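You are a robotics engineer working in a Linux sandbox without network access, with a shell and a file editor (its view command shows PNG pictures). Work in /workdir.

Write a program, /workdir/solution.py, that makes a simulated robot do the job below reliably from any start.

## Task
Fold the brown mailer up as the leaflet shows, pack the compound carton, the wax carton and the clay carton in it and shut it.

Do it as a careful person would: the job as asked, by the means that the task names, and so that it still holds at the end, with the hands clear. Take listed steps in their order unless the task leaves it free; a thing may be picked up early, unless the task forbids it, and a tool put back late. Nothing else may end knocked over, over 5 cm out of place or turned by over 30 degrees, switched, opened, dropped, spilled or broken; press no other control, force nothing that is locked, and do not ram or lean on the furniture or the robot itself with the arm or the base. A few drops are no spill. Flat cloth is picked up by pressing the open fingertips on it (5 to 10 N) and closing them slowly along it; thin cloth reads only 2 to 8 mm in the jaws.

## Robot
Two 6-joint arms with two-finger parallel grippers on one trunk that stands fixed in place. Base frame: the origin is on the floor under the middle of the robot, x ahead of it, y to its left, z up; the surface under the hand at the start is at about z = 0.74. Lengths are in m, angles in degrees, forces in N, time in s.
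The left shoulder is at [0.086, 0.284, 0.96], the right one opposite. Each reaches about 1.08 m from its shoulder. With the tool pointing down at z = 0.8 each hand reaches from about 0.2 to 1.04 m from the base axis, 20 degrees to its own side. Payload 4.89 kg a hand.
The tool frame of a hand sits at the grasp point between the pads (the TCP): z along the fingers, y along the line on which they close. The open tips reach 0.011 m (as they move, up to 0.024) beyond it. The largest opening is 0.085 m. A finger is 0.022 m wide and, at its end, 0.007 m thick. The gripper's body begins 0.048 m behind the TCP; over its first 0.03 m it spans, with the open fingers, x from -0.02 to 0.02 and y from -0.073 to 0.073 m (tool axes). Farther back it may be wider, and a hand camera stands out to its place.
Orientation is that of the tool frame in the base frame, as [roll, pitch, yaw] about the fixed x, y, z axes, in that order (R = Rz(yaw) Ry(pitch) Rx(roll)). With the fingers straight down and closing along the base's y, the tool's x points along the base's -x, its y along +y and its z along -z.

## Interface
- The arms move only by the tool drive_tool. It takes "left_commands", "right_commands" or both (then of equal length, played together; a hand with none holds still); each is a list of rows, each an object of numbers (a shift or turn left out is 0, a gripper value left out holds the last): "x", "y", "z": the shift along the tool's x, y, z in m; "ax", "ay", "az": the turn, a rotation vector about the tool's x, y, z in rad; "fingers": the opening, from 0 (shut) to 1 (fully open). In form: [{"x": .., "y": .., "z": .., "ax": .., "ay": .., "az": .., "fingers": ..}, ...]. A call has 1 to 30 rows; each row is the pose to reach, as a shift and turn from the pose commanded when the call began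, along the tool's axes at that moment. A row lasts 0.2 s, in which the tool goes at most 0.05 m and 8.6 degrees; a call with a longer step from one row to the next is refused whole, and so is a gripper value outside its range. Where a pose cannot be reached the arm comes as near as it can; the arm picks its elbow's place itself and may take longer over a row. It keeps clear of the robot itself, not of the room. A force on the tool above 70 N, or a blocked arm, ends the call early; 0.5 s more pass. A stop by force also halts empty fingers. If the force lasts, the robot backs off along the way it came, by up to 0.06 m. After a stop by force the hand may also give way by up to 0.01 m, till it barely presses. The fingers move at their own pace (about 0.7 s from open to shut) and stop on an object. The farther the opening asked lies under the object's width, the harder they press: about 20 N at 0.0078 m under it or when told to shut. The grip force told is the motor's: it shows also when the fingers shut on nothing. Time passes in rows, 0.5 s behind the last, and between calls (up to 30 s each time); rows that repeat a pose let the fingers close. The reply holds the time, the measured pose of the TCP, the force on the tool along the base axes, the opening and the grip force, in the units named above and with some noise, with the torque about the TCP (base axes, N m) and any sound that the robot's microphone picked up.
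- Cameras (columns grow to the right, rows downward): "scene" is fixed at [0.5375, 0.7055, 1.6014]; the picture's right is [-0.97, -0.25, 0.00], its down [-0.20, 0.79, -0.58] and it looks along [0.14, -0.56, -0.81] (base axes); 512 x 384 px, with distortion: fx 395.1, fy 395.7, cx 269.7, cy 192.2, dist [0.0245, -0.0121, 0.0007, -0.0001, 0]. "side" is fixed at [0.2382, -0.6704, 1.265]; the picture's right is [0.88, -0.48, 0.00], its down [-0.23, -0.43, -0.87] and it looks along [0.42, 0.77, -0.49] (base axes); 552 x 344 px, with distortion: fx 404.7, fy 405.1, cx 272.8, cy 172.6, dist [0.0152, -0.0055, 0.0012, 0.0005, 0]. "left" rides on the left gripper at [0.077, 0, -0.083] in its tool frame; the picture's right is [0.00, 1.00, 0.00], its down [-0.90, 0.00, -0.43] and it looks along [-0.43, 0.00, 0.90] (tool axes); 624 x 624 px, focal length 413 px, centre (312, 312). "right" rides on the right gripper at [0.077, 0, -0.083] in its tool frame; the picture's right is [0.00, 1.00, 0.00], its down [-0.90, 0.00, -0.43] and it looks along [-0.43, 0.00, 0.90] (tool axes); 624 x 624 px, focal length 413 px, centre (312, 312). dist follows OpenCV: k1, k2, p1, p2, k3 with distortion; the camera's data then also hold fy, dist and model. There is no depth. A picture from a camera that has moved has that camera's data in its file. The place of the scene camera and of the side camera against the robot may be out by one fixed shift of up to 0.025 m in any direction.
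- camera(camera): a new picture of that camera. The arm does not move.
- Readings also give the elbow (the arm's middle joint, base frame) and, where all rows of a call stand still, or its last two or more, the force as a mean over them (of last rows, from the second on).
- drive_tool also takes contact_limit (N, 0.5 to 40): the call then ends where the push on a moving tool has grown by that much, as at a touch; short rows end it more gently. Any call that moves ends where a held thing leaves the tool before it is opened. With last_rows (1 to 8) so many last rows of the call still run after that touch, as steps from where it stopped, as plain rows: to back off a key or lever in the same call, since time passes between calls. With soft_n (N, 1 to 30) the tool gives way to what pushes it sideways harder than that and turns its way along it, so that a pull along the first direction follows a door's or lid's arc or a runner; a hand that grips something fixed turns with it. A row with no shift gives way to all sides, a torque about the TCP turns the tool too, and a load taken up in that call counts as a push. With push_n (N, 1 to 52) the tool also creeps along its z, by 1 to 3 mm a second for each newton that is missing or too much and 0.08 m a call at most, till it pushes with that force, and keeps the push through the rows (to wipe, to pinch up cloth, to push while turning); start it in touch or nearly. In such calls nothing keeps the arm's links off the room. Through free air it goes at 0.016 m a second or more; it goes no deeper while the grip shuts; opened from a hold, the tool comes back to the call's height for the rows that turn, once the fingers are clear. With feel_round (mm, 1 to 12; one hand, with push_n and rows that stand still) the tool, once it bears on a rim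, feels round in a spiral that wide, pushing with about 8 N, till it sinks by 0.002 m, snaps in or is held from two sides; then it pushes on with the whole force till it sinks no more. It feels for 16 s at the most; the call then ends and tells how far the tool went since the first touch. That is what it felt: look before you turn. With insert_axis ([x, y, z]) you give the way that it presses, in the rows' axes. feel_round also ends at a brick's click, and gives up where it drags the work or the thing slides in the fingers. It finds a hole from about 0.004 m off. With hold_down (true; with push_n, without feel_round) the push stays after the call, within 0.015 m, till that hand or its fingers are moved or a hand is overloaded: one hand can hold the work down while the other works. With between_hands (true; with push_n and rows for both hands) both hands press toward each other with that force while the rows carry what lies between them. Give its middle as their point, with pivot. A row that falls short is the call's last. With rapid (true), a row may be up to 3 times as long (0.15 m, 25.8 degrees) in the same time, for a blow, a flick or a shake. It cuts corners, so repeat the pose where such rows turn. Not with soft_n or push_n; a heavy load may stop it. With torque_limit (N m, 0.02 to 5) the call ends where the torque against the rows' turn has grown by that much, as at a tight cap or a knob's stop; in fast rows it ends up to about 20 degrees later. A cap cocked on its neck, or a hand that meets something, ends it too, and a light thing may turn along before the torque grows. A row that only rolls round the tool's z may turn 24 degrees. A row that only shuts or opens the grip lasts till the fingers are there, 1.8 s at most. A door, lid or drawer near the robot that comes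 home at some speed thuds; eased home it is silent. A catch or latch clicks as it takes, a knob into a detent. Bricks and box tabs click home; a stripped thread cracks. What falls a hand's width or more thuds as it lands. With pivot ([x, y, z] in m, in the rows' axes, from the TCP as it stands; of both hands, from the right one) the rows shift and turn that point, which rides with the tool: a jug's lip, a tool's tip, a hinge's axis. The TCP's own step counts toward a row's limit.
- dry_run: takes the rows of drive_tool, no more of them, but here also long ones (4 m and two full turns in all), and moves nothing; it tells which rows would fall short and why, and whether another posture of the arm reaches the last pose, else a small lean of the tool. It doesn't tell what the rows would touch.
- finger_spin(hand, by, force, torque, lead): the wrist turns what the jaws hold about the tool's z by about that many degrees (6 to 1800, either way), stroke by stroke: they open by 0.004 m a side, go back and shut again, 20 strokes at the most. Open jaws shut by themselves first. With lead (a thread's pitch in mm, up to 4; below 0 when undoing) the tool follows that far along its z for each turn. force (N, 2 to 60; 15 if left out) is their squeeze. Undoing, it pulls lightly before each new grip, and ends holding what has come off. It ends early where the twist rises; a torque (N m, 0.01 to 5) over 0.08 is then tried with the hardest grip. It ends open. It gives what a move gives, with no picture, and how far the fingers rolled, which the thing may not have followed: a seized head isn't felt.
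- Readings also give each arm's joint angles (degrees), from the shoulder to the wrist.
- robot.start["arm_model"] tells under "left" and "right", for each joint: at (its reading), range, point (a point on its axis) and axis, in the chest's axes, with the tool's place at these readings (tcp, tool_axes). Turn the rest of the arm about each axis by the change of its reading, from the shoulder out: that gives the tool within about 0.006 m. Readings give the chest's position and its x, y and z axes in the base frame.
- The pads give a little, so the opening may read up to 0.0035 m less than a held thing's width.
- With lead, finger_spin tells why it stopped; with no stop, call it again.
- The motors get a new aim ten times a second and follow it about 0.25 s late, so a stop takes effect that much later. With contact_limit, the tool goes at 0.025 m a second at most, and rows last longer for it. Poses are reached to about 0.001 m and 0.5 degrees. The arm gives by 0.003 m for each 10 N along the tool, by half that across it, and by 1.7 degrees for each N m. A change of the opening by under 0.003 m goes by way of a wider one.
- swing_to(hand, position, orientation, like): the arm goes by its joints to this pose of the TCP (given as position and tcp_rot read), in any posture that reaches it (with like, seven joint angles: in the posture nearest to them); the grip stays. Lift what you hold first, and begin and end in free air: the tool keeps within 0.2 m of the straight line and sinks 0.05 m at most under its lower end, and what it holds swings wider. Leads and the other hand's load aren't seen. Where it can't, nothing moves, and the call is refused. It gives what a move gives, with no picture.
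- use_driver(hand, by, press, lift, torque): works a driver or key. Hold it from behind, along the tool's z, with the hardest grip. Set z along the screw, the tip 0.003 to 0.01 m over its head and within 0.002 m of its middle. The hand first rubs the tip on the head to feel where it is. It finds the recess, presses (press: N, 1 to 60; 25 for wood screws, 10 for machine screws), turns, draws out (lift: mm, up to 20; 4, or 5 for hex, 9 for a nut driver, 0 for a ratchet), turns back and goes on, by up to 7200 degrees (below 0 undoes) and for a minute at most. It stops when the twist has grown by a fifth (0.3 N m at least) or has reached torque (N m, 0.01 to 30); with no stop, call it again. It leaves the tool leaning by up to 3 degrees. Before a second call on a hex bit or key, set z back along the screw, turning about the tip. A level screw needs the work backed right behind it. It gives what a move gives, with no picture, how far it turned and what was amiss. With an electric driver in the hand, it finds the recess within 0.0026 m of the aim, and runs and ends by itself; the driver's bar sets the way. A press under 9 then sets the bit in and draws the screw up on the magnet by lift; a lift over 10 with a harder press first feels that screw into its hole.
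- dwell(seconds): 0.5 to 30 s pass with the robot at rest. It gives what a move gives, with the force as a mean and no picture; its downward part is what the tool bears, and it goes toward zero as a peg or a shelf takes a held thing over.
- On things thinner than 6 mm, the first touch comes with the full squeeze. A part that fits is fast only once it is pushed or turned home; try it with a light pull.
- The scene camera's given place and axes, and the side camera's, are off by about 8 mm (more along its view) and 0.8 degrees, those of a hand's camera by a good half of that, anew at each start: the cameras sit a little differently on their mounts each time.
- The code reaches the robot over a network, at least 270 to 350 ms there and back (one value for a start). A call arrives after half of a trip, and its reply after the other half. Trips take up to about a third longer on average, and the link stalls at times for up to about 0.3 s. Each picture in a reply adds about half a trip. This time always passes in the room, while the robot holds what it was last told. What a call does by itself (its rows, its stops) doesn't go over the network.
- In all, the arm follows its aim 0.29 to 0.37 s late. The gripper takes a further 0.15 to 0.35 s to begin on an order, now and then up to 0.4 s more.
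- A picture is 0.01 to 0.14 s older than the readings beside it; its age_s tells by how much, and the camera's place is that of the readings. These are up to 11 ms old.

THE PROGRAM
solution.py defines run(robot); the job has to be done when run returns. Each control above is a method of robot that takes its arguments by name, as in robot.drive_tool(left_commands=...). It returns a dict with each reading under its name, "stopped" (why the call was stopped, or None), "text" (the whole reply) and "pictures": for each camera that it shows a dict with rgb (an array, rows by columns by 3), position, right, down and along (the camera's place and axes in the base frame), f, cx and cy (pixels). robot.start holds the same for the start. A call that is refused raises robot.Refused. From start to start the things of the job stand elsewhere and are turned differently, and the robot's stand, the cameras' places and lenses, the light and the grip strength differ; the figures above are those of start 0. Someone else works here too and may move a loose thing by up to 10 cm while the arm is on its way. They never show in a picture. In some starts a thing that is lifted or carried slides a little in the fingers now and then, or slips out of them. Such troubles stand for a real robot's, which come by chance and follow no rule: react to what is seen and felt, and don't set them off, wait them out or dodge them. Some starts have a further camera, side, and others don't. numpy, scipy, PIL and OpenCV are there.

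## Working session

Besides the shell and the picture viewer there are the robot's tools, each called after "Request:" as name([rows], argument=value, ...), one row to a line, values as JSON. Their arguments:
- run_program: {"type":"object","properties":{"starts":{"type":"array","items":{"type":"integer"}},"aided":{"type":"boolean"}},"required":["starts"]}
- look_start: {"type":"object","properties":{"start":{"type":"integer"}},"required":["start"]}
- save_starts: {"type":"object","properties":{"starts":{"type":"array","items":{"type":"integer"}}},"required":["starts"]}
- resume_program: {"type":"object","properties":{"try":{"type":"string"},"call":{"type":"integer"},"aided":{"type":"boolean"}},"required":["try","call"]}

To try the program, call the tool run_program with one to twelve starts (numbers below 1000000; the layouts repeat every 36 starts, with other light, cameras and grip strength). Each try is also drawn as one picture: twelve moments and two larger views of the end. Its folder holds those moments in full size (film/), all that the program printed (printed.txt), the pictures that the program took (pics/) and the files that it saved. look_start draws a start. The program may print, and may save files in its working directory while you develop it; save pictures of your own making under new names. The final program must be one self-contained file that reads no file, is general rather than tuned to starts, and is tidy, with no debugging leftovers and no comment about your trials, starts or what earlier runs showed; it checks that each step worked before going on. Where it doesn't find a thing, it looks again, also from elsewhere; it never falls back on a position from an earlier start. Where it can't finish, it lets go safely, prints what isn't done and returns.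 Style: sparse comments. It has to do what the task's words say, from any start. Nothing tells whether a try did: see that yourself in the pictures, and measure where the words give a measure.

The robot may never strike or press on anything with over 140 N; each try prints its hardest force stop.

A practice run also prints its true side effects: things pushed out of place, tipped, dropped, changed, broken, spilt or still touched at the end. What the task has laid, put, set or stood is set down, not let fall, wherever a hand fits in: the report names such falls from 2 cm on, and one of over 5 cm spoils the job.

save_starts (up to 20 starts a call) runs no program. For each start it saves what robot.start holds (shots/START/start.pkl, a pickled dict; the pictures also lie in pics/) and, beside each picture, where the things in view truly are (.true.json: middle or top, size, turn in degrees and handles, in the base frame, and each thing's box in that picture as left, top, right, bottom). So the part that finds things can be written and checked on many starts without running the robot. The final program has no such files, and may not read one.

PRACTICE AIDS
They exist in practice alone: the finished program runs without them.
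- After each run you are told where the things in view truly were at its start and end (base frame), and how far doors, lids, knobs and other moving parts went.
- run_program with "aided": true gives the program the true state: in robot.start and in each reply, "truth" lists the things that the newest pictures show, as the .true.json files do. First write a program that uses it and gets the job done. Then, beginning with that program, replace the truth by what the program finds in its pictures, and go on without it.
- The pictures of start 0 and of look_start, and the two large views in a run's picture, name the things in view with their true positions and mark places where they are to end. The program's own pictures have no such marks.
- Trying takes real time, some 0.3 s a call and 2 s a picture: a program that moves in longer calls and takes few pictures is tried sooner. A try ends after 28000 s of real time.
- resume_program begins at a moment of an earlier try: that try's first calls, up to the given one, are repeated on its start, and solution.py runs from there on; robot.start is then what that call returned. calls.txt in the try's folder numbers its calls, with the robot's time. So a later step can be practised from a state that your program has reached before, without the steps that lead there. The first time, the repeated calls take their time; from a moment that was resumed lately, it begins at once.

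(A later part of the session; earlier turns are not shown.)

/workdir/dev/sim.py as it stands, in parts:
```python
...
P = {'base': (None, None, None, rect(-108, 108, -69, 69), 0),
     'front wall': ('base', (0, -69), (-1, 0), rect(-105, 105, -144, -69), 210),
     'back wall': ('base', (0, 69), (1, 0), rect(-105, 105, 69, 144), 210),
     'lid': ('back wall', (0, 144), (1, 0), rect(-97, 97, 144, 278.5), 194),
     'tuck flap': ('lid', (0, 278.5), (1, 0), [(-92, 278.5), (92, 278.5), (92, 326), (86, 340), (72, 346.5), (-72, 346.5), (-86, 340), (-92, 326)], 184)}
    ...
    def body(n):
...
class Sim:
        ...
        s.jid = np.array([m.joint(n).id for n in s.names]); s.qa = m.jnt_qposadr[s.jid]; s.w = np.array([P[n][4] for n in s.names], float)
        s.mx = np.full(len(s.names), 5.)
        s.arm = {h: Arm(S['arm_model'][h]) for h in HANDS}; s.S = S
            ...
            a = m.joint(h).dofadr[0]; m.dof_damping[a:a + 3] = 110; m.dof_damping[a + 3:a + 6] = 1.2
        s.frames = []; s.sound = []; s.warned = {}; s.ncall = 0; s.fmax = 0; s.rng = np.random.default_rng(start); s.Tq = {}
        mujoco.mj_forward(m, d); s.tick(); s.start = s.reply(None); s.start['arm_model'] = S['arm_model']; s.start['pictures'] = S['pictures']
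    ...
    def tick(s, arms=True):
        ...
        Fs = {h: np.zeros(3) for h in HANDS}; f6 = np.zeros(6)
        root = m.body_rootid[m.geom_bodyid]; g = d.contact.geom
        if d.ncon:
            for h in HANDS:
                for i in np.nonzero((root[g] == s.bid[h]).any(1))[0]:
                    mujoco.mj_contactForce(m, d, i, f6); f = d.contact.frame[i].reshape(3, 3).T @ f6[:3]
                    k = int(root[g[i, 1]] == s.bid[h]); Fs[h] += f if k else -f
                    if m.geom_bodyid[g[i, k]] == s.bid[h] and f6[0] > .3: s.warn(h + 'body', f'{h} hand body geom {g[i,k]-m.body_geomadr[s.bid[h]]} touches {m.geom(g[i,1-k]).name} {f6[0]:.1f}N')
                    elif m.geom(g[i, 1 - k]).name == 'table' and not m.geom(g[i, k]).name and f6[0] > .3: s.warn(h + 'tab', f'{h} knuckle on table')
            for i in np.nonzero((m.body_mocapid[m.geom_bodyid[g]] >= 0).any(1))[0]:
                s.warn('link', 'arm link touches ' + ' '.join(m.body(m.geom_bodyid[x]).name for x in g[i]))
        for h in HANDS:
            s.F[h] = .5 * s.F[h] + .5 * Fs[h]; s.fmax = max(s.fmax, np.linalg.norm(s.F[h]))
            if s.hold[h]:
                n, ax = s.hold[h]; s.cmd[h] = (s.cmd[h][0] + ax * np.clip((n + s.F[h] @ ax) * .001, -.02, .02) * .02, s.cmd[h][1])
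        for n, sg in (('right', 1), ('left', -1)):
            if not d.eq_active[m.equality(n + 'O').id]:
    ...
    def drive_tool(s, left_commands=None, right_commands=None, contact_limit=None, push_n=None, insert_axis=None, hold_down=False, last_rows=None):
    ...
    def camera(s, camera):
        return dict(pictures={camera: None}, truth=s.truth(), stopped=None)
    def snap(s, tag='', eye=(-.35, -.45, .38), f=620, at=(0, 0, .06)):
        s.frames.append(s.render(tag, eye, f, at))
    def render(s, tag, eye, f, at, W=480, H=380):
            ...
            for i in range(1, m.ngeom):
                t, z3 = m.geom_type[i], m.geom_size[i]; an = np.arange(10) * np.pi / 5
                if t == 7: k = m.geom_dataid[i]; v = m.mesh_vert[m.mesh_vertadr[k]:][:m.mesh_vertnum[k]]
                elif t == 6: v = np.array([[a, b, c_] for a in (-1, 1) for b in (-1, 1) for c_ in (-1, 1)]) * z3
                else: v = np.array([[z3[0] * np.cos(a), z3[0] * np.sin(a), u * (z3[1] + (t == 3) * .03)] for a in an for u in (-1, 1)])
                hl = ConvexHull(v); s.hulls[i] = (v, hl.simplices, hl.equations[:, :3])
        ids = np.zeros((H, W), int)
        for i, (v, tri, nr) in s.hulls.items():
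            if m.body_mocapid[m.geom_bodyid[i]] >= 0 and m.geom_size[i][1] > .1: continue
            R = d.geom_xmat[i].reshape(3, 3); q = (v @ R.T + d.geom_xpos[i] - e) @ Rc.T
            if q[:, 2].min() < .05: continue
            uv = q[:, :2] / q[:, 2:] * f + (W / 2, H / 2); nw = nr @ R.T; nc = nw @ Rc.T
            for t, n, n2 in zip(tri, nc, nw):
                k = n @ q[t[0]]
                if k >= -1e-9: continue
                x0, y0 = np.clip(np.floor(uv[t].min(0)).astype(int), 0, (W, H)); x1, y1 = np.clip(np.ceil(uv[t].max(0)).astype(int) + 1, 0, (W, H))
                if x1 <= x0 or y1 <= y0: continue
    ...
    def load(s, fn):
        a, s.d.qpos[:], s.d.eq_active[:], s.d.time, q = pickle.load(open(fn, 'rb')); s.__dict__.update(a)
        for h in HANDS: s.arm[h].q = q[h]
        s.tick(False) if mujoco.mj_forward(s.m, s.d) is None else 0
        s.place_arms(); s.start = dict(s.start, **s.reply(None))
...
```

View /workdir/dev/m.png

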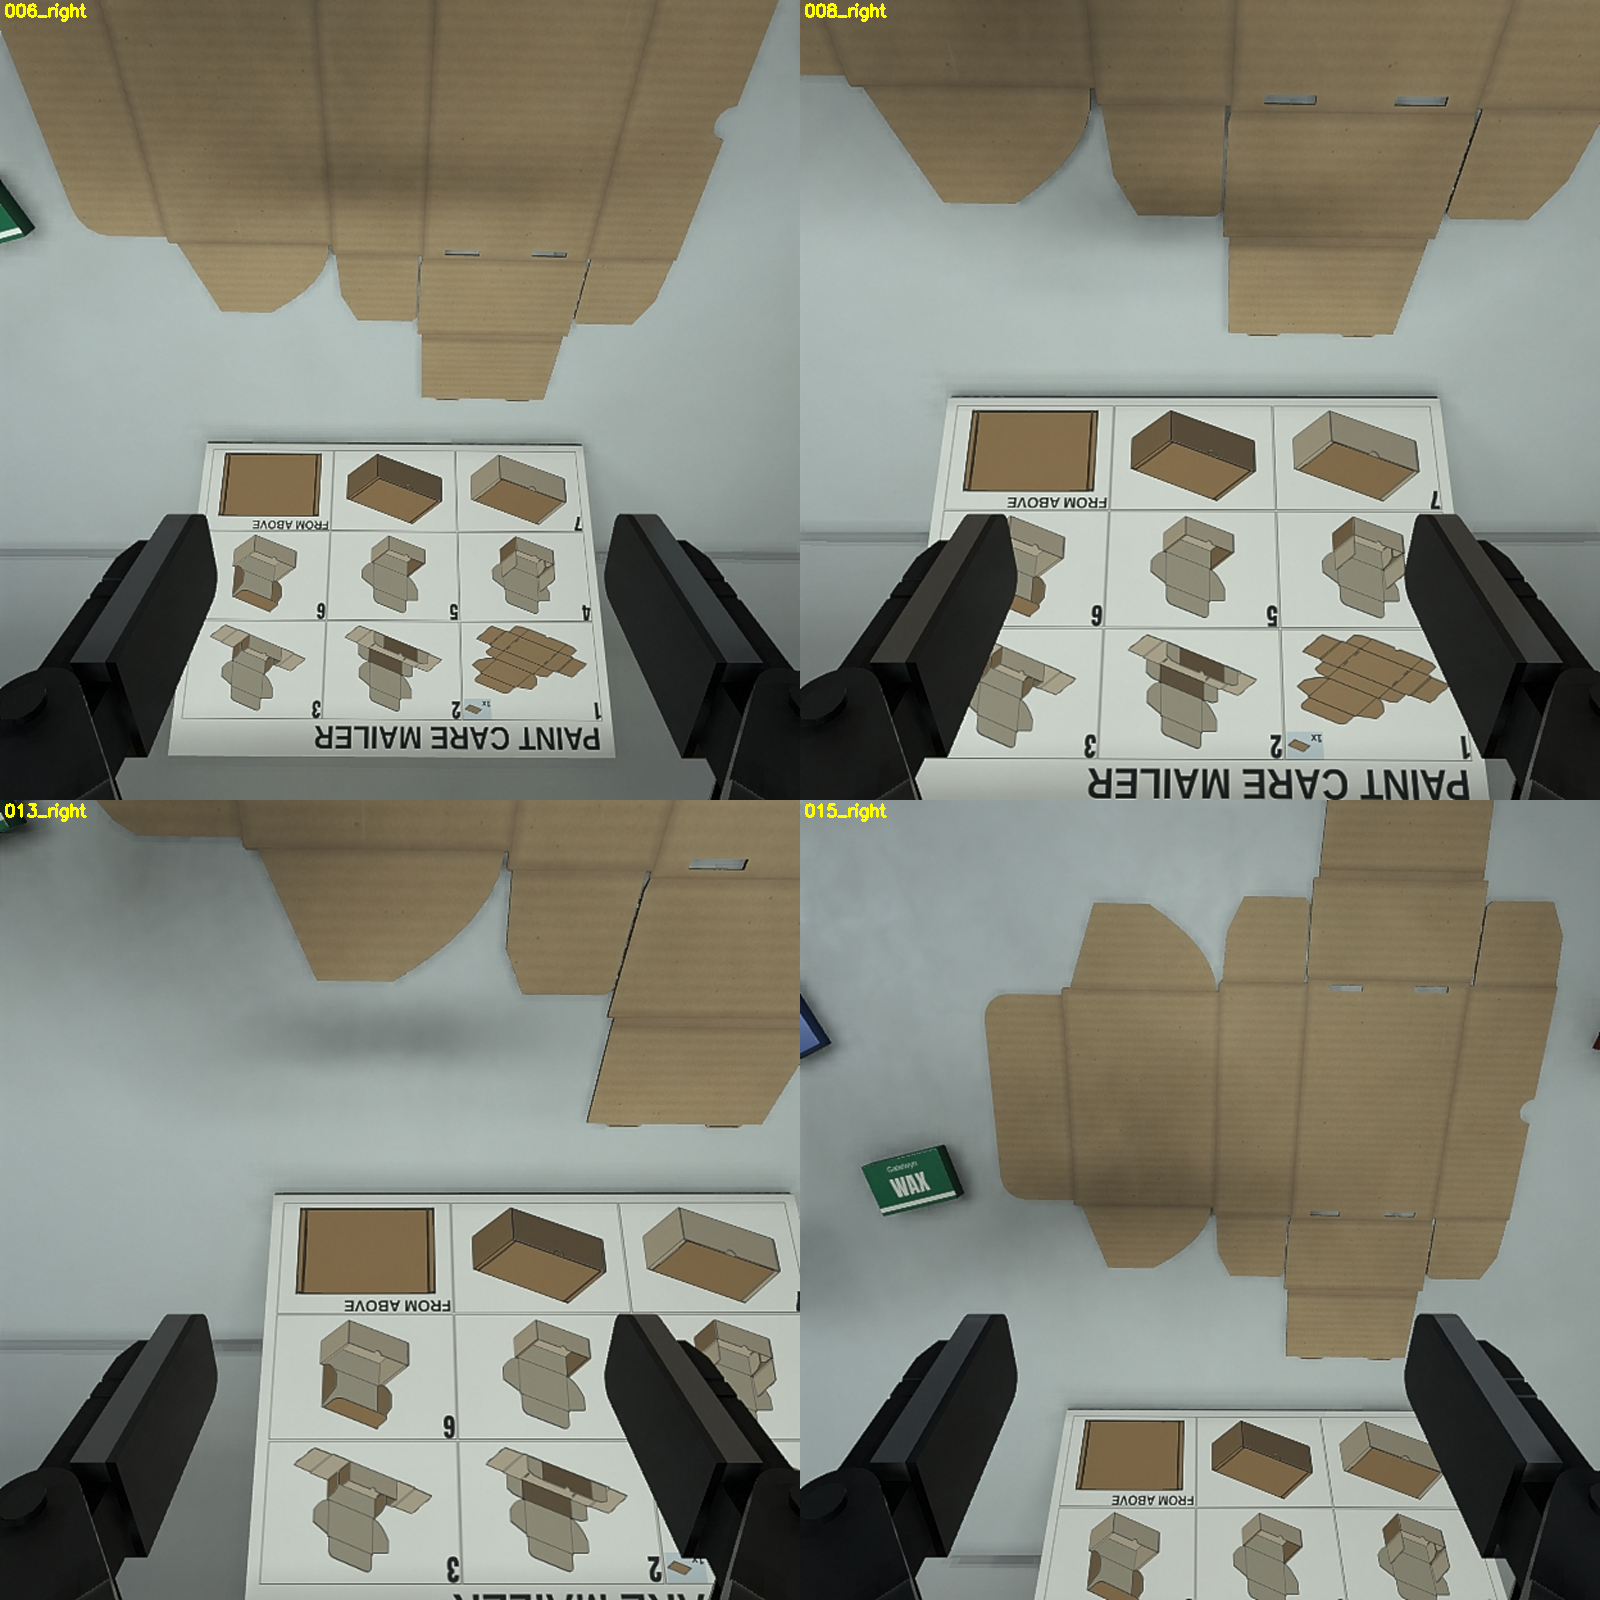

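```bash
cd /workdir; python3 -c "
import json,pickle
T=json.load(open('shots/6/pics/000_scene.true.json'))
for t in T['things'][:7]: print(t)
print([k for k in T if k!='things'])
S=pickle.load(open('shots/6/start.pkl','rb'))
print(S['arm_model']['right']['range'],S['arm_model']['right']['at'])
"; cat runs/008_start6/printed.txt | cut -c1-200 | tail -22
```

```text
{'name': 'brown mailer', 'centre': [0.666, 0.009, 0.741], 'size': [0.216, 0.138, 0.003], 'yaw': -92.0, 'tilt': 0, 'foot_top_z': [0.74, 0.743], 'box': [220, 191, 282, 265]}
{'name': 'compound carton', 'centre': [0.612, 0.415, 0.749], 'size': [0.115, 0.036, 0.018], 'yaw': 87.0, 'tilt': 0, 'foot_top_z': [0.74, 0.758], 'box': [205, 110, 220, 140]}
{'name': 'brown mailer inside', 'top': [0.67, 0.009, 0.743], 'size': [0.172, 0.111], 'yaw': -92.0}
{'name': 'wax carton', 'centre': [0.636, -0.318, 0.748], 'size': [0.075, 0.05, 0.017], 'yaw': -4.0, 'tilt': 0, 'foot_top_z': [0.74, 0.757], 'box': [245, 340, 281, 369]}
{'name': 'clay carton', 'centre': [0.819, -0.308, 0.748], 'size': [0.085, 0.045, 0.016], 'yaw': -60.0, 'tilt': 0, 'foot_top_z': [0.74, 0.756], 'box': [319, 311, 360, 354]}
{'name': 'brown mailer left inner wall', 'centre': [0.673, 0.236, 0.741], 'handles': [[0.673, 0.265, 0.741]], 'moves': 'turns', 'axis': [1.0, -0.03, 0.0], 'pivot': [0.671, 0.199, 0.741], 'now': 0.0, 'shut_open': [90.0, 0.0], 'box': [218, 152, 262, 176]}
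{'name': 'brown mailer left wall top', 'centre': [0.671, 0.196, 0.741], 'moves': 'turns', 'axis': [1.0, -0.03, 0.0], 'pivot': [0.671, 0.192, 0.741], 'now': 0.0, 'shut_open': [90.0, 0.0], 'box': [219, 170, 262, 178]}
['time_s']
[[-170.0, 170.0], [-95.0, 112.0], [0.0, 0.0], [2.0, 164.0], [-66.0, 273.0], [-170.0, 170.0], [-175.0, 175.0]] [-6.53, 7.76, 0.0, 102.92, 110.69, 90.01, -6.55]
   6.6 hold       l[-18.9, 50.3, 3.2] f[-5.6, -11.2, 36.4] r[50.3, -176.1, 29.1] f[-0.2, -0.0, -0.0] |  | [0.666, 0.009, 0.741] -92.0 t0 
  13.1 pre        l[-18.2, 52.4, 2.9] f[-4.6, -8.4, 44.3] r[41.1, -152.5, 0.7] f[1.7, -9.5, 3.5] |  | [0.668, 0.008, 0.741] -92.0 t0 
  15.1 a6         l[-18.4, 53.2, 3.0] f[-4.6, -6.1, 44.0] r[41.0, -151.4, 7.2] f[2.8, -10.7, -0.4] | F5 | [0.669, 0.008, 0.741] -92.0 t0 
  17.1 a12        l[-18.4, 53.6, 3.0] f[-4.6, -4.5, 43.4] r[41.3, -149.6, 14.7] f[3.4, -11.5, -0.9] | F11 | [0.669, 0.008, 0.741] -92.0 t0 
  19.1 a18        l[-18.1, 53.8, 3.0] f[-4.0, -4.2, 43.1] r[41.3, -147.8, 22.0] f[2.7, -11.3, -0.7] | F17 | [0.67, 0.008, 0.741] -92.0 t0 
  21.1 a26        l[-18.0, 54.0, 3.0] f[-4.0, -3.6, 42.9] r[41.2, -143.9, 32.7] f[3.1, -11.0, 0.7] | F25 | [0.67, 0.008, 0.741] -92.0 t0 
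  23.0 a36        l[-18.0, 54.1, 3.0] f[-4.0, -2.8, 42.5] r[41.1, -136.9, 44.7] f[1.8, -11.0, 3.5] | F36 | [0.67, 0.008, 0.741] -92.0 t0 
  25.0 a50        l[-18.0, 54.2, 3.0] f[-4.0, -2.9, 42.8] r[41.0, -123.2, 59.7] f[2.2, -8.9, 5.7] | F51 | [0.67, 0.008, 0.741] -91.0 t0 
  26.6 off        l[-18.0, 54.2, 3.0] f[-4.9, -2.7, 43.7] r[39.1, -173.6, 58.7] f[0.2, 0.1, -0.5] | F22 | [0.67, 0.008, 0.741] -91.0 t0 
  34.0 top70      l[-17.9, 54.4, 3.0] f[-3.8, -3.0, 43.0] r[38.1, -97.6, 50.7] f[0.3, -3.0, -3.0] | F68 | [0.67, 0.008, 0.741] -91.0 t0 
  36.8 back       l[-17.9, 54.4, 3.0] f[-3.8, -3.4, 43.4] r[38.6, -132.3, 17.9] f[0.1, 0.2, -0.1] | F34 | [0.67, 0.008, 0.741] -91.0 t0 
  40.2 top90      l[-17.9, 54.4, 3.0] f[-3.6, -2.8, 43.0] r[38.6, -76.5, 56.6] f[-1.1, -3.0, -0.7] | F89 | [0.67, 0.008, 0.741] -91.0 t0 
  43.2 back       l[-17.7, 54.3, 3.0] f[-3.5, -3.1, 43.1] r[38.4, -125.9, 29.2] f[-0.1, -0.1, -0.0] | F46 | [0.67, 0.008, 0.741] -91.0 t0 
  46.6 top110     l[-17.6, 54.3, 3.0] f[-3.6, -2.9, 43.0] r[38.4, -55.5, 52.6] f[-0.2, -3.9, -0.6] | F110 | [0.67, 0.008, 0.741] -91.0 t0 
  49.5 back       l[-17.6, 54.3, 3.0] f[-3.4, -2.6, 43.2] r[38.2, -112.0, 43.3] f[-0.1, 0.0, 0.3] | F57 | [0.67, 0.008, 0.741] -91.0 t0 
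  52.8 top130     l[-17.6, 54.3, 3.0] f[-3.1, -2.4, 42.6] r[38.9, -37.6, 42.9] f[-0.0, -1.2, 3.2] | F130 | [0.67, 0.008, 0.741] -91.0 t0 
  55.8 back       l[-17.6, 54.3, 3.0] f[-3.7, -2.4, 43.1] r[38.1, -94.0, 53.1] f[0.3, -0.4, 0.1] | F73 | [0.67, 0.008, 0.741] -91.0 t0 
  59.1 top145     l[-17.6, 54.4, 3.0] f[-3.2, -2.1, 43.7] r[38.1, -28.3, 32.4] f[2.6, -8.3, 6.4] | F142 lfe-15 rfe-15 | [0.67, 0.008, 0.741] -91.0 t0 
  62.1 back       l[-17.6, 54.4, 3.0] f[-3.8, -2.7, 45.2] r[38.0, -78.6, 55.6] f[-0.1, -0.9, 0.0] | F88 lfe-1 rfe-1 | [0.67, 0.008, 0.741] -91.0 t0 
  63.8 off        l[-17.5, 54.4, 3.0] f[-3.6, -2.7, 45.7] r[57.9, -197.6, 78.7] f[0.2, 0.1, -0.9] | F78 lfe-1 rfe-1 | [0.67, 0.008, 0.741] -91.0 t0 
  74.6 dwell      l[-17.5, 54.5, 3.0] f[-3.7, -2.7, 44.9] r[57.7, -197.2, 78.8] f[-0.0, 0.0, 0.1] | F78 lfe-1 rfe-1 | [0.67, 0.008, 0.741] -91.0 t0 
```

```bash
cd /workdir
python3 - <<'E'
import re
s=open('dev/sim.py').read()
s=s.replace("if m.body_mocapid[m.geom_bodyid[i]] >= 0 and m.geom_size[i][1] > .1: continue","if m.body_mocapid[m.geom_bodyid[i]] >= 0: continue")
s=s.replace("""                    elif m.geom(g[i, 1 - k]).name == 'table'""","""                    if f6[0] > .15: s.touched.setdefault(h[0] + ('' if m.geom(g[i, k]).name else '*') + ':' + (m.geom(g[i, 1 - k]).name or m.body(m.geom_bodyid[g[i, 1 - k]]).name), []).append(f6[0])
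                    if m.geom(g[i, 1 - k]).name == 'table'""")
s=s.replace("s.frames = []; s.sound = []","s.touched = {}; s.frames = []; s.sound = []")
s=s.replace("s.mx = np.full(len(s.names), 5.)","s.mx = np.full(len(s.names), 5.)")
open('dev/sim.py','w').write(s)
E
cat > dev/core.py <<'E'
"""Fold the mailer, pack the three cartons and shut it.

Places are in mm. A waypoint is (x, y, z, spin, lean x, lean y, opening): the point between the finger tips,
the hand's turn about the vertical, the way its body leans from there in degrees, and the jaws' opening.
The mailer's frame has its origin under the middle of the base, x to the right and y toward the lid.
"""
import cv2
import numpy as np
from scipy.optimize import least_squares
from scipy.spatial.transform import Rotation as Rot

HAND = {1: 'right', -1: 'left'}
ARM_BASE = {1: np.array([60., -420.]), -1: np.array([60., 420.])}
DOWN = np.diag([-1., 1., -1.])


class Failed(Exception):
    pass


def cos(deg):
    return np.cos(np.radians(deg))


def sin(deg):
    return np.sin(np.radians(deg))


def wrap(deg, period=360):
    return (deg + period / 2) % period - period / 2


def turn2(deg):
    return np.array([[cos(deg), -sin(deg)], [sin(deg), cos(deg)]])


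def attitude(w):
    return Rot.from_rotvec([-w[5], w[4], 0], degrees=True).as_matrix() @ Rot.from_euler('z', w[3], degrees=True).as_matrix() @ DOWN


def tip_ahead(opening):
    return np.sqrt(57.5 ** 2 - (opening / 2 - 5.6) ** 2) - 34


def tcp_of(w):
    R = attitude(w)
    return w[:3] - tip_ahead(w[6]) * R[:, 2], R


def waypoint_of(p, R, opening):
    up = -R[:, 2]
    lean = up[:2] / max(np.hypot(*up[:2]), 1e-9) * np.degrees(np.arccos(min(up[2], 1)))
    twist = Rot.from_rotvec([-lean[1], lean[0], 0], degrees=True).as_matrix().T @ R @ DOWN
    return np.r_[p + tip_ahead(opening) * R[:, 2], np.degrees(np.arctan2(twist[1, 0], twist[0, 0])), lean, opening]


class Frame:
    """A place and heading on the table. With side -1, waypoints are mirrored to the left half."""

    def __init__(self, xy, yaw, z):
        self.origin, self.yaw = np.r_[xy[:2], z].astype(float), float(yaw)

    def vector(self, v, side=1):
        return np.r_[turn2(self.yaw) @ [side * v[0], v[1]], v[2]]

    def point(self, p, side=1):
        return self.origin + self.vector(p, side)

    def local(self, p, side=1):
        return self.unturn(np.asarray(p[:3]) - self.origin, side)

    def unturn(self, v, side=1):
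        return np.r_[turn2(-self.yaw) @ v[:2] * [side, 1], v[2]]

    def __call__(self, side, x, y, z, spin=0, lx=0, ly=0, opening=0):
        return np.r_[self.point((x, y, z), side), side * spin + self.yaw + 90, self.vector((lx, ly, 0), side)[:2], opening]


class Arms:
    def __init__(self, robot):
        self.robot, self.last = robot, robot.start
        self.aim = {s: self.measured(s, min(self.gap(s), 85)) for s in HAND}

    def read(self, s, key):
        return self.last[f'{HAND[s]}_{key}']

    def gap(self, s):
        return 1000 * self.read(s, 'finger_gap')

    def force(self, s):
        return np.array(self.last.get(HAND[s] + '_mean force', self.read(s, 'wrist_force')))

    def measured(self, s, opening=None):
        R = Rot.from_euler('xyz', self.read(s, 'tcp_rot'), degrees=True).as_matrix()
        return waypoint_of(1000 * np.array(self.read(s, 'position')), R, self.aim[s][6] if opening is None else opening)

    def tip(self, s):
        return self.measured(s)[:3]

    def moved(self, s, by):
        w = self.aim[s].copy()
        w[:3] += by
        return w

    def steps(self, s, points, step):
        out, a = [], self.aim[s]
        for b in points:
            n = max(1, int(np.ceil(np.linalg.norm(b[:3] - a[:3]) / step - 1e-6)))
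            while True:
                part = [a + (b - a) * k / n for k in range(n + 1)]
                poses = [tcp_of(w) for w in part]
                if all(np.linalg.norm(p - q) < 48 and np.trace(P.T @ Q) > 1 + 2 * cos(8.3) for (p, P), (q, Q) in zip(poses, poses[1:])):
                    break
                n += 1
            out += part[1:]
            a = b
        return out

    def move(self, paths, step=45, wait=0, grip=None, along=None, **options):
        """Play each hand's waypoints; `grip` overrides the opening asked. False if the call was stopped."""
        paths = {s: self.steps(s, points, step) for s, points in paths.items()}
        n = max(map(len, paths.values())) + wait
        paths = {s: v + v[-1:] * (n - len(v)) for s, v in paths.items()}
        for k in range(0, n, 30):
            for s, v in paths.items():
                p0, R0 = tcp_of(self.aim[s])
                rows, opening = [], self.aim[s][6]
                for w in v[k:k + 30]:
                    p, R = tcp_of(w)
                    values = np.r_[R0.T @ (p - p0) / 1000, Rot.from_matrix(R0.T @ R).as_rotvec()]
                    rows.append(dict(zip(('x', 'y', 'z', 'ax', 'ay', 'az'), values.round(7).tolist())))
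                    if grip is not None:
                        rows[-1]['fingers'] = float(grip / 85)
                    elif abs(w[6] - opening) >= 3.2 or w[6] == 0 < opening:
                        opening = w[6]
                        rows[-1]['fingers'] = float(np.clip(opening / 85, 0, 1))
                options[HAND[s] + '_commands'] = rows
                if along is not None:
                    options['insert_axis'] = (R0.T @ along).tolist()
                self.aim[s] = v[k:k + 30][-1]
            self.last = self.robot.drive_tool(**options)
            stopped = self.last['stopped']
            for s in HAND if stopped else paths if 'push_n' in options else ():
                self.aim[s] = self.measured(s)
            if stopped:
                return False
        return True

    def go(self, s, *points, **options):
        return self.move({s: points}, **options)

    def picture(self, camera):
        return self.robot.camera(camera=camera)['pictures'][camera]

E
cat > dev/aid.py <<'E'

np.set_printoptions(precision=1, suppress=True, linewidth=200)
SHORT = {'front wall': 'F', 'back wall': 'B', 'lid': 'Lid', 'tuck flap': 'Tk', 'left front ear': 'lfe', 'right front ear': 'rfe', 'left back ear': 'lbe', 'right back ear': 'rbe',
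         'left outer wall': 'lO', 'right outer wall': 'rO', 'left wall top': 'lT', 'right wall top': 'rT', 'left inner wall': 'lI', 'right inner wall': 'rI', 'left lid wing': 'lW', 'right lid wing': 'rW'}
def things(r):
    t = r.get('truth') or []
    if isinstance(t, dict): t = t['things']
    return {x['name']: x for x in t}
def true_frame(r, name='brown mailer'):
    m = things(r)[name]; return Frame(np.array(m['centre']) * 1000, m['yaw'], 740)
SEEN = {}
def log(self, tag, snap=0, **kw):
    g, B = self.arms, self.box
    r = g.last; T = things(r)
    s = f"{r['time_s']:5.0f} {tag:8s}"
    for h in (-1, 1):
        s += f" {HAND[h][0]}({' '.join(f'{v:.1f}' if i == 2 else f'{v:.0f}' for i, v in enumerate(B.local(g.tip(h))))}) f({' '.join(f'{v:.1f}' for v in B.unturn(g.force(h)))})" if np.linalg.norm(g.force(h)) > .9 or B.local(g.tip(h))[2] < 150 else ''
    now = {v: round(T['brown mailer ' + k]['now']) for k, v in SHORT.items() if 'brown mailer ' + k in T}
    s += ' | ' + ' '.join(f'{k}{v}' for k, v in now.items() if SEEN.get(k, 0) != v); SEEN.update(now)
    m = T.get('brown mailer')
    if m: s += f" | off {B.local(np.array(m['centre']) * 1000)[:2].round()} {m['yaw'] - B.yaw:.0f}" + (f" tilt{m['tilt']}" if m['tilt'] else '')
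    s += ''.join(f' {k}={v}' for k, v in r.items() if 'sound' in k or 'heard' in k)
    if r['stopped'] and 'as much as' not in r['stopped']: s += ' STOP ' + r['stopped']
    if type(g.robot).__name__ == 'Sim':
        s += '  T ' + ' '.join(f"{k.replace(' ', '')}={max(v):.0f}" for k, v in g.robot.touched.items() if not k.endswith('base')); g.robot.touched = {}
        if snap: g.robot.snap(tag, **kw)
    elif snap > 1: g.picture('scene')
    print(s)
Job.log = log
E
cat > dev/b.sh <<'E'
#!/bin/bash
# b.sh tail [real]: build dev/t.py (or solution.py)
cd /workdir/dev; cat core.py see.py fold.py aid.py $1 > t.py; [ "$2" = real ] && cp t.py ../solution.py; true
E
chmod +x dev/b.sh; touch dev/see.py
cat > dev/fold.py <<'E'

class Job:
    def __init__(self, robot):
        self.arms = Arms(robot)
        self.box = None
        self.holder = None

    def log(self, *a, **k):
        pass

    def go(self, s, *points, **options):
        return self.arms.go(s, *(self.box(s, *p) for p in points), **options)

    def both(self, paths, **options):
        return self.arms.move({s: [self.box(s, *p) for p in points] for s, points in paths.items()}, **options)

    def tip(self, s):
        return self.box.local(self.arms.tip(s), s)

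    def force(self, s):
        return self.box.unturn(self.arms.force(s), s)

    def press(self, s, newtons):
        """Hold the card down from just above it. The arm gives outward under load, so draw it in meanwhile."""
        arms = self.arms
        start = arms.tip(s)
        inward = ARM_BASE[s] - start[:2]
        ramp = [arms.moved(s, np.r_[inward / np.linalg.norm(inward) * .12 * newtons * k, 0]) for k in (0, .2, .45, .65, .8, .9, 1)]
        arms.go(s, *ramp, wait=3, push_n=newtons, along=[0, 0, -1], hold_down=True)
        self.holder = s, start[:2], self.box.origin[:2].copy()
        self.follow()

    def follow(self):
        s, start, origin = self.holder
        self.box.origin[:2] = origin + self.arms.tip(s)[:2] - start

    def release(self):
        self.follow()
        s, self.holder = self.holder[0], None
        arms = self.arms
        arms.aim[s] = arms.measured(s)
        arms.go(s, arms.moved(s, [0, 0, 12]), step=6)

    def lift_edge(self, s, edge, normal, radius, outward, spin, newtons, angle):
        """Press a finger's side against a panel's cut edge and carry the edge up by friction."""
        edge, normal, outward = np.array(edge, float), np.array(normal, float), np.array(outward, float)
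        arms = self.arms
        x, y = edge + normal * 17
        self.go(s, (x, y, 3, spin), wait=2)
        self.go(s, (x, y, -8, spin), step=1.5, contact_limit=3)
        self.follow()
        x, y = edge + normal * 13
        self.go(s, (x, y, self.tip(s)[2] + .2, spin), wait=6, push_n=newtons, along=-self.box.vector((*normal, 0), s))
        self.log('edge')
        marks = np.linspace(0, angle, 4)
        for a, b in zip(marks, marks[1:]):
            arc = [radius * np.r_[outward * (cos(t) - cos(a)), sin(t) - sin(a)] for t in np.linspace(a, b, 7)[1:]]
            mid, part = (a + b) / 2, normal @ outward
            along = np.r_[normal + outward * part * (cos(mid) - 1), part * sin(mid)]
            arms.go(s, *(arms.moved(s, self.box.vector(d, s)) for d in arc), wait=2, push_n=newtons, along=-self.box.vector(along, s))
            self.log(f'lift{b:.0f}')
            if np.linalg.norm(arms.force(s)) < newtons / 2:
                return False
        return True

    def back_wall(self):
        self.both({-1: [(45, -40, 40, -45, 32, -32), (45, -40, 4, -45, 32, -32)], 1: [(136, 277, 30, -19)]}, wait=2)
        self.press(-1, 28)
        self.log('hold', 1)
        self.lift_edge(1, (130, 260), (.32, .95), 191, (0, 1), -19, 5.5, 39)
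        self.log('lifted', 1)
        self.go(1, (160, 255, 135, -19), (195, 240, 110, 0, 20), wait=2)
        self.log('off', 1)

        def at(a, r, x, back, lx, ly, spin=0):
            return x, 69 + r * cos(a) + back * sin(a), r * sin(a) - back * cos(a), spin, lx, ly
        self.go(1, (195, 229, 16, 0, 45, 0), (148, 229, 16, 0, 45, 0), wait=1)
        self.log('under', 1)
        self.go(1, *[at(a, 160, 148, 14, 50, a / 4) for a in range(15, 91, 15)], step=25, wait=2)
        self.log('b90', 1)
        self.go(1, at(92, 110, 100, 12, 45, 28), at(94, 66, 75, 11, 40, 28), step=25, wait=2)
        self.log('slid', 1)
        self.go(1, *[at(a, 66, 70, 11 - (a - 94) / 8, 40, 28 - (a - 94) * .5) for a in (105, 120, 135, 145)], step=12, wait=3)
        self.log('b145', 1)
        self.go(1, *[at(a, 66, 70, 11 - (a - 94) / 8, 40, 28 - (a - 94) * .5) for a in (120, 94)], at(70, 66, 90, 12, 45, 38), (215, 130, 70, 0, 45, 20), step=25, wait=2)
        self.log('done', 1)

E
cat > dev/e2.py <<'E'
def run(robot):
    j = Job(robot); j.box = true_frame(robot.start)
    j.back_wall()
E
export OMP_NUM_THREADS=1 OPENBLAS_NUM_THREADS=1; dev/b.sh e2.py; POSE="(0.62,0,-90)" python3 dev/sim.py dev/t.py 6
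```

```text
    5 hold     l(-45 -40 6.0) f(3.4 4.8 28.0) r(137 278 30.0) f(0.0 0.0 0.0) |  | off [1. 1.] 0  T 
    8 edge     l(-45 -41 5.9) f(1.0 1.4 28.0) r(134 271 0.2) f(2.1 4.8 0.1) |  | off [0. 1.] 0  T r:table=1 r:rightlidwing=3
   10 lift13   l(-46 -41 5.9) f(0.3 0.1 28.0) r(134 266 43.0) f(2.1 4.9 -0.1) | B8 Lid7 rW3 | off [0. 1.] 0  T r:rightlidwing=3
   12 lift26   l(-46 -41 5.9) f(-0.1 -0.6 28.0) r(133 250 83.6) f(2.1 4.9 0.4) | B17 Lid13 rW5 | off [ 0. -0.] 0  T r:rightlidwing=3
   14 lift39   l(-46 -41 6.0) f(-0.4 -0.9 28.0) r(132 225 119.5) f(0.0 0.0 0.0) | B6 Lid0 rW0 | off [ 0. -0.] 0  T r:rightlidwing=5
   14 lifted   l(-46 -41 6.0) f(-0.4 -0.9 28.0) r(132 225 119.5) f(0.0 0.0 0.0) |  | off [ 0. -0.] 0  T 
   16 off      l(-46 -41 6.0) f(-0.2 -0.6 28.0) r(195 240 110.1) f(0.0 0.0 0.0) | B5 | off [ 0. -0.] 0  T 
   18 under    l(-46 -41 6.0) f(-0.3 -0.2 28.0) r(148 229 16.1) f(0.0 0.0 0.1) | B4 Lid-1 rW-1 | off [ 0. -0.] 0  T r:rightlidwing=1
   20 b90      l(-46 -41 6.0) f(-0.1 -0.1 28.0) | B5 Lid0 rW0 | off [ 0. -0.] 0  T r*:rightlidwing=0
   22 slid     l(-46 -41 6.0) f(-0.1 -0.1 28.0) r(75 75 66.6) f(0.0 0.0 0.0) |  | off [ 0. -0.] 0  T 
   25 b145     l(-46 -41 6.0) f(-0.0 -0.1 28.0) r(70 18 41.7) f(0.0 0.0 0.0) |  | off [ 0. -0.] 0  T 
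   28 done     l(-46 -41 6.0) f(-0.0 -0.0 28.0) r(215 130 70.0) f(0.0 0.0 0.0) |  | off [ 0. -0.] 0  T 
robot 28s, real 2s, calls 14, fmax 29
```

```bash
cd /workdir; python3 - <<'E'
s=open('dev/fold.py').read()
a=s.index("        marks = np.linspace(0, angle, 4)"); b=s.index("            self.log(f'lift{b:.0f}')")
s=s[:a]+'''        marks = np.linspace(0, angle, 4)

        def offset(t):
            lean = .6 * t
            shift = radius * np.r_[outward * cos(t), sin(t)] + 11 * np.r_[outward * cos(lean), sin(lean)]
            return np.r_[self.box.vector(shift, s), 0, self.box.vector((*-outward * lean, 0), s)[:2], 0]

        for a, b in zip(marks, marks[1:]):
            arc = [arms.aim[s] + offset(t) - offset(a) for t in np.linspace(a, b, 7)[1:]]
            along = np.r_[outward * cos((a + b) / 2), sin((a + b) / 2)]
            arms.go(s, *arc, wait=2, push_n=newtons, along=-self.box.vector(along, s))
'''+s[b:]
s=s.replace("-19, 5.5, 39)","-19, 4.5, 42)")
open('dev/fold.py','w').write(s)
E
cat > dev/s.sh <<'E'
#!/bin/bash
export OMP_NUM_THREADS=1 OPENBLAS_NUM_THREADS=1; cd /workdir; dev/b.sh $1; POSE=${POSE:-"(0.62,0,-90)"} python3 dev/sim.py dev/t.py ${2:-6}
E
chmod +x dev/s.sh; dev/s.sh e2.py
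```

```text
    5 hold     l(-45 -40 6.0) f(3.4 4.8 28.0) r(137 278 30.0) f(0.0 0.0 0.0) |  | off [1. 1.] 0  T 
    8 edge     l(-45 -41 5.9) f(1.1 1.5 28.0) r(134 271 0.1) f(1.7 3.9 0.1) |  | off [1. 1.] 0  T r:table=1 r:rightlidwing=3
   10 lift14   l(-46 -41 5.9) f(0.4 0.3 28.0) r(134 265 47.8) f(1.7 4.3 -0.2) | B9 Lid7 rW4 | off [0. 1.] 0  T r:rightlidwing=2
   12 lift28   l(-46 -41 5.9) f(0.0 -0.4 28.0) r(134 247 92.6) f(1.6 4.4 0.3) | B19 Lid13 rW5 | off [0. 1.] 0  T r:rightlidwing=2
   14 lift42   l(-46 -41 5.9) f(-0.2 -0.8 28.0) r(134 219 132.3) f(1.6 4.2 1.6) | B32 | off [ 0. -0.] 0  T r:rightlidwing=3
   14 lifted   l(-46 -41 5.9) f(-0.2 -0.8 28.0) r(134 219 132.3) f(1.6 4.2 1.6) |  | off [ 0. -0.] 0  T 
   16 off      l(-46 -41 6.0) f(-0.2 -0.4 28.0) r(194 239 109.3) f(0.0 0.0 0.0) | B8 Lid-1 rW0 | off [ 0. -0.] 0  T r:rightlidwing=2
   18 under    l(-48 -42 6.0) f(-5.5 -3.5 28.1) r(150 230 15.5) f(9.3 7.5 0.3) | Lid-4 rW6 | off [-4.  1.] 2  T r*:rightlidwing=7 r:rightlidwing=9
   21 b90      l(-47 -41 6.0) f(-3.6 -0.7 28.0) r(149 82 159.7) f(2.7 1.6 -0.0) | B70 Lid7 rW31 | off [-5.  3.] 3  T r*:rightlidwing=10 r:rightlidwing=9
   23 slid     l(-47 -41 6.0) f(-2.2 -0.4 28.0) r(75 74 66.4) f(0.0 0.0 0.0) | B27 Lid-1 rW12 | off [-5.  3.] 3  T r:rightlidwing=4
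   26 b145     l(-46 -41 6.0) f(-1.1 -0.2 28.0) r(70 16 41.6) f(0.0 0.0 0.0) |  | off [-5.  3.] 3  T 
      !! 26.6 right hand body geom 5 touches right lid wing 0.4N
   29 done     l(-46 -41 6.0) f(-0.5 -0.1 28.0) r(214 129 69.6) f(0.0 0.0 0.0) |  | off [-5.  3.] 3  T r*:rightlidwing=0
robot 29s, real 2s, calls 14, fmax 31
```

```bash
cd /workdir; python3 - <<'E'
s=open('dev/fold.py').read()
a=s.index("        self.lift_edge(1, (130, 260)")
s=s[:a]+'''        self.lift_edge(1, (130, 260), (.32, .95), 191, (0, 1), -19, 4.5, 63)
        self.log('lifted', 1)
        self.go(1, (150, 165, 210, 0, 10, -30), (215, 190, 150, 45, 35, 0), (200, 222, 35, 90, 55, 0), wait=1)
        self.log('off', 1)

        def at(a, r, x, back, lx, ly, spin=90):
            return x, 69 + r * cos(a) + back * sin(a), r * sin(a) - back * cos(a), spin, lx, ly
        self.go(1, (130, 222, 28, 90, 55, 0), wait=1)
        self.log('under', 1)
        self.go(1, at(30, 160, 120, 35, 55, 8), at(45, 155, 110, 25, 55, 16), at(60, 150, 100, 16, 52, 24), wait=2)
        self.log('b60', 1)
        self.go(1, at(75, 130, 90, 11, 50, 28), at(90, 100, 80, 9, 45, 28), at(95, 64, 70, 9, 40, 28), step=25, wait=2)
        self.log('slid', 1)
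        self.go(1, *[at(a, 64, 70, 9, 40, 28 - (a - 95) * .5) for a in (105, 120, 135, 148)], step=12, wait=3)
        self.log('b145', 1)
        self.go(1, *[at(a, 64, 70, 9, 40, 28 - (a - 95) * .5) for a in (120, 95)], at(68, 64, 90, 12, 48, 35), (215, 140, 70, 90, 48, 25), step=25, wait=2)
        self.log('done', 1)

'''
open('dev/fold.py','w').write(s)
E
dev/s.sh e2.py
```

```text
    5 hold     l(-45 -40 6.0) f(3.4 4.8 28.0) r(137 278 30.0) f(0.0 0.0 0.0) |  | off [1. 1.] 0  T 
    8 edge     l(-45 -41 5.9) f(1.1 1.5 28.0) r(134 271 0.1) f(1.7 3.9 0.1) |  | off [1. 1.] 0  T r:table=1 r:rightlidwing=3
   10 lift21   l(-46 -41 5.9) f(0.4 0.3 28.0) r(134 257 70.8) f(1.5 4.2 -0.1) | B14 Lid10 rW4 | off [0. 1.] 0  T r:rightlidwing=2
   12 lift42   l(-46 -41 5.9) f(0.0 -0.4 28.0) r(134 219 132.5) f(1.6 4.1 1.5) | B33 Lid13 rW5 | off [ 0. -0.] 0  T r:rightlidwing=3
   14 lift63   l(-46 -41 5.9) f(-0.2 -0.6 28.0) r(134 162 177.3) f(1.3 3.1 3.1) | B55 Lid11 rW4 | off [ 0. -0.] 0  T r:rightlidwing=3
   14 lifted   l(-46 -41 5.9) f(-0.2 -0.6 28.0) r(134 162 177.3) f(1.3 3.1 3.1) |  | off [ 0. -0.] 0  T 
   18 off      l(-46 -41 5.9) f(-0.1 -0.3 28.0) r(199 220 33.7) f(0.0 0.0 0.0) | B20 Lid-1 rW0 | off [ 0. -0.] 0  T r:rightlidwing=2
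      !! 18.0 right hand body geom 3 touches  9.1N
   19 under    l(-46 -41 5.9) f(-2.0 1.1 28.3) r(133 221 29.3) f(9.5 2.5 9.3) | B24 Lid0 rW1 | off [-2.  2.] 1  T r*:claycarton=10 r*:rightlidwing=6
   20 b60      l(-48 -39 6.0) f(-6.5 7.1 27.9) r(101 157 120.0) f(3.5 1.4 -2.6) | F1 B65 Lid6 rW10 | off [-12.  12.] 9  T r*:rightlidwing=6 r*:claycarton=5
   22 slid     l(-48 -41 6.0) f(-6.5 0.6 28.0) r(70 71 64.4) f(0.5 1.7 2.1) | F0 B122 Lid1 rW1 | off [-15.  12.] 11  T r*:rightlidwing=19 r:rightlidwing=1 r:backwall=10
      !! 22.9 left hand body geom 5 touches left lid wing 0.5N
   25 b145     l(-47 -45 6.0) f(-4.3 -12.3 28.1) r(73 25 48.0) f(10.0 20.9 21.6) | B151 Lid-28 lbe-10 rbe-10 rW13 | off [-11.   4.] 7  T r:backwall=4 l*:leftlidwing=1 r*:rightlidwing=20 r:rightlidwing=9 l*:lid=12 r:lid=2 r*:lid=26
   28 done     l(-46 -43 6.0) f(-1.7 -4.8 28.0) r(215 139 68.9) f(0.0 0.0 -0.0) | B79 Lid0 lbe0 rbe0 rW0 | off [-10.   5.] 7  T l*:lid=11 r*:lid=24 r*:rightlidwing=5 r:backwall=5 r*:backwall=2 r*:rightbackear=1
robot 28s, real 3s, calls 14, fmax 35
```

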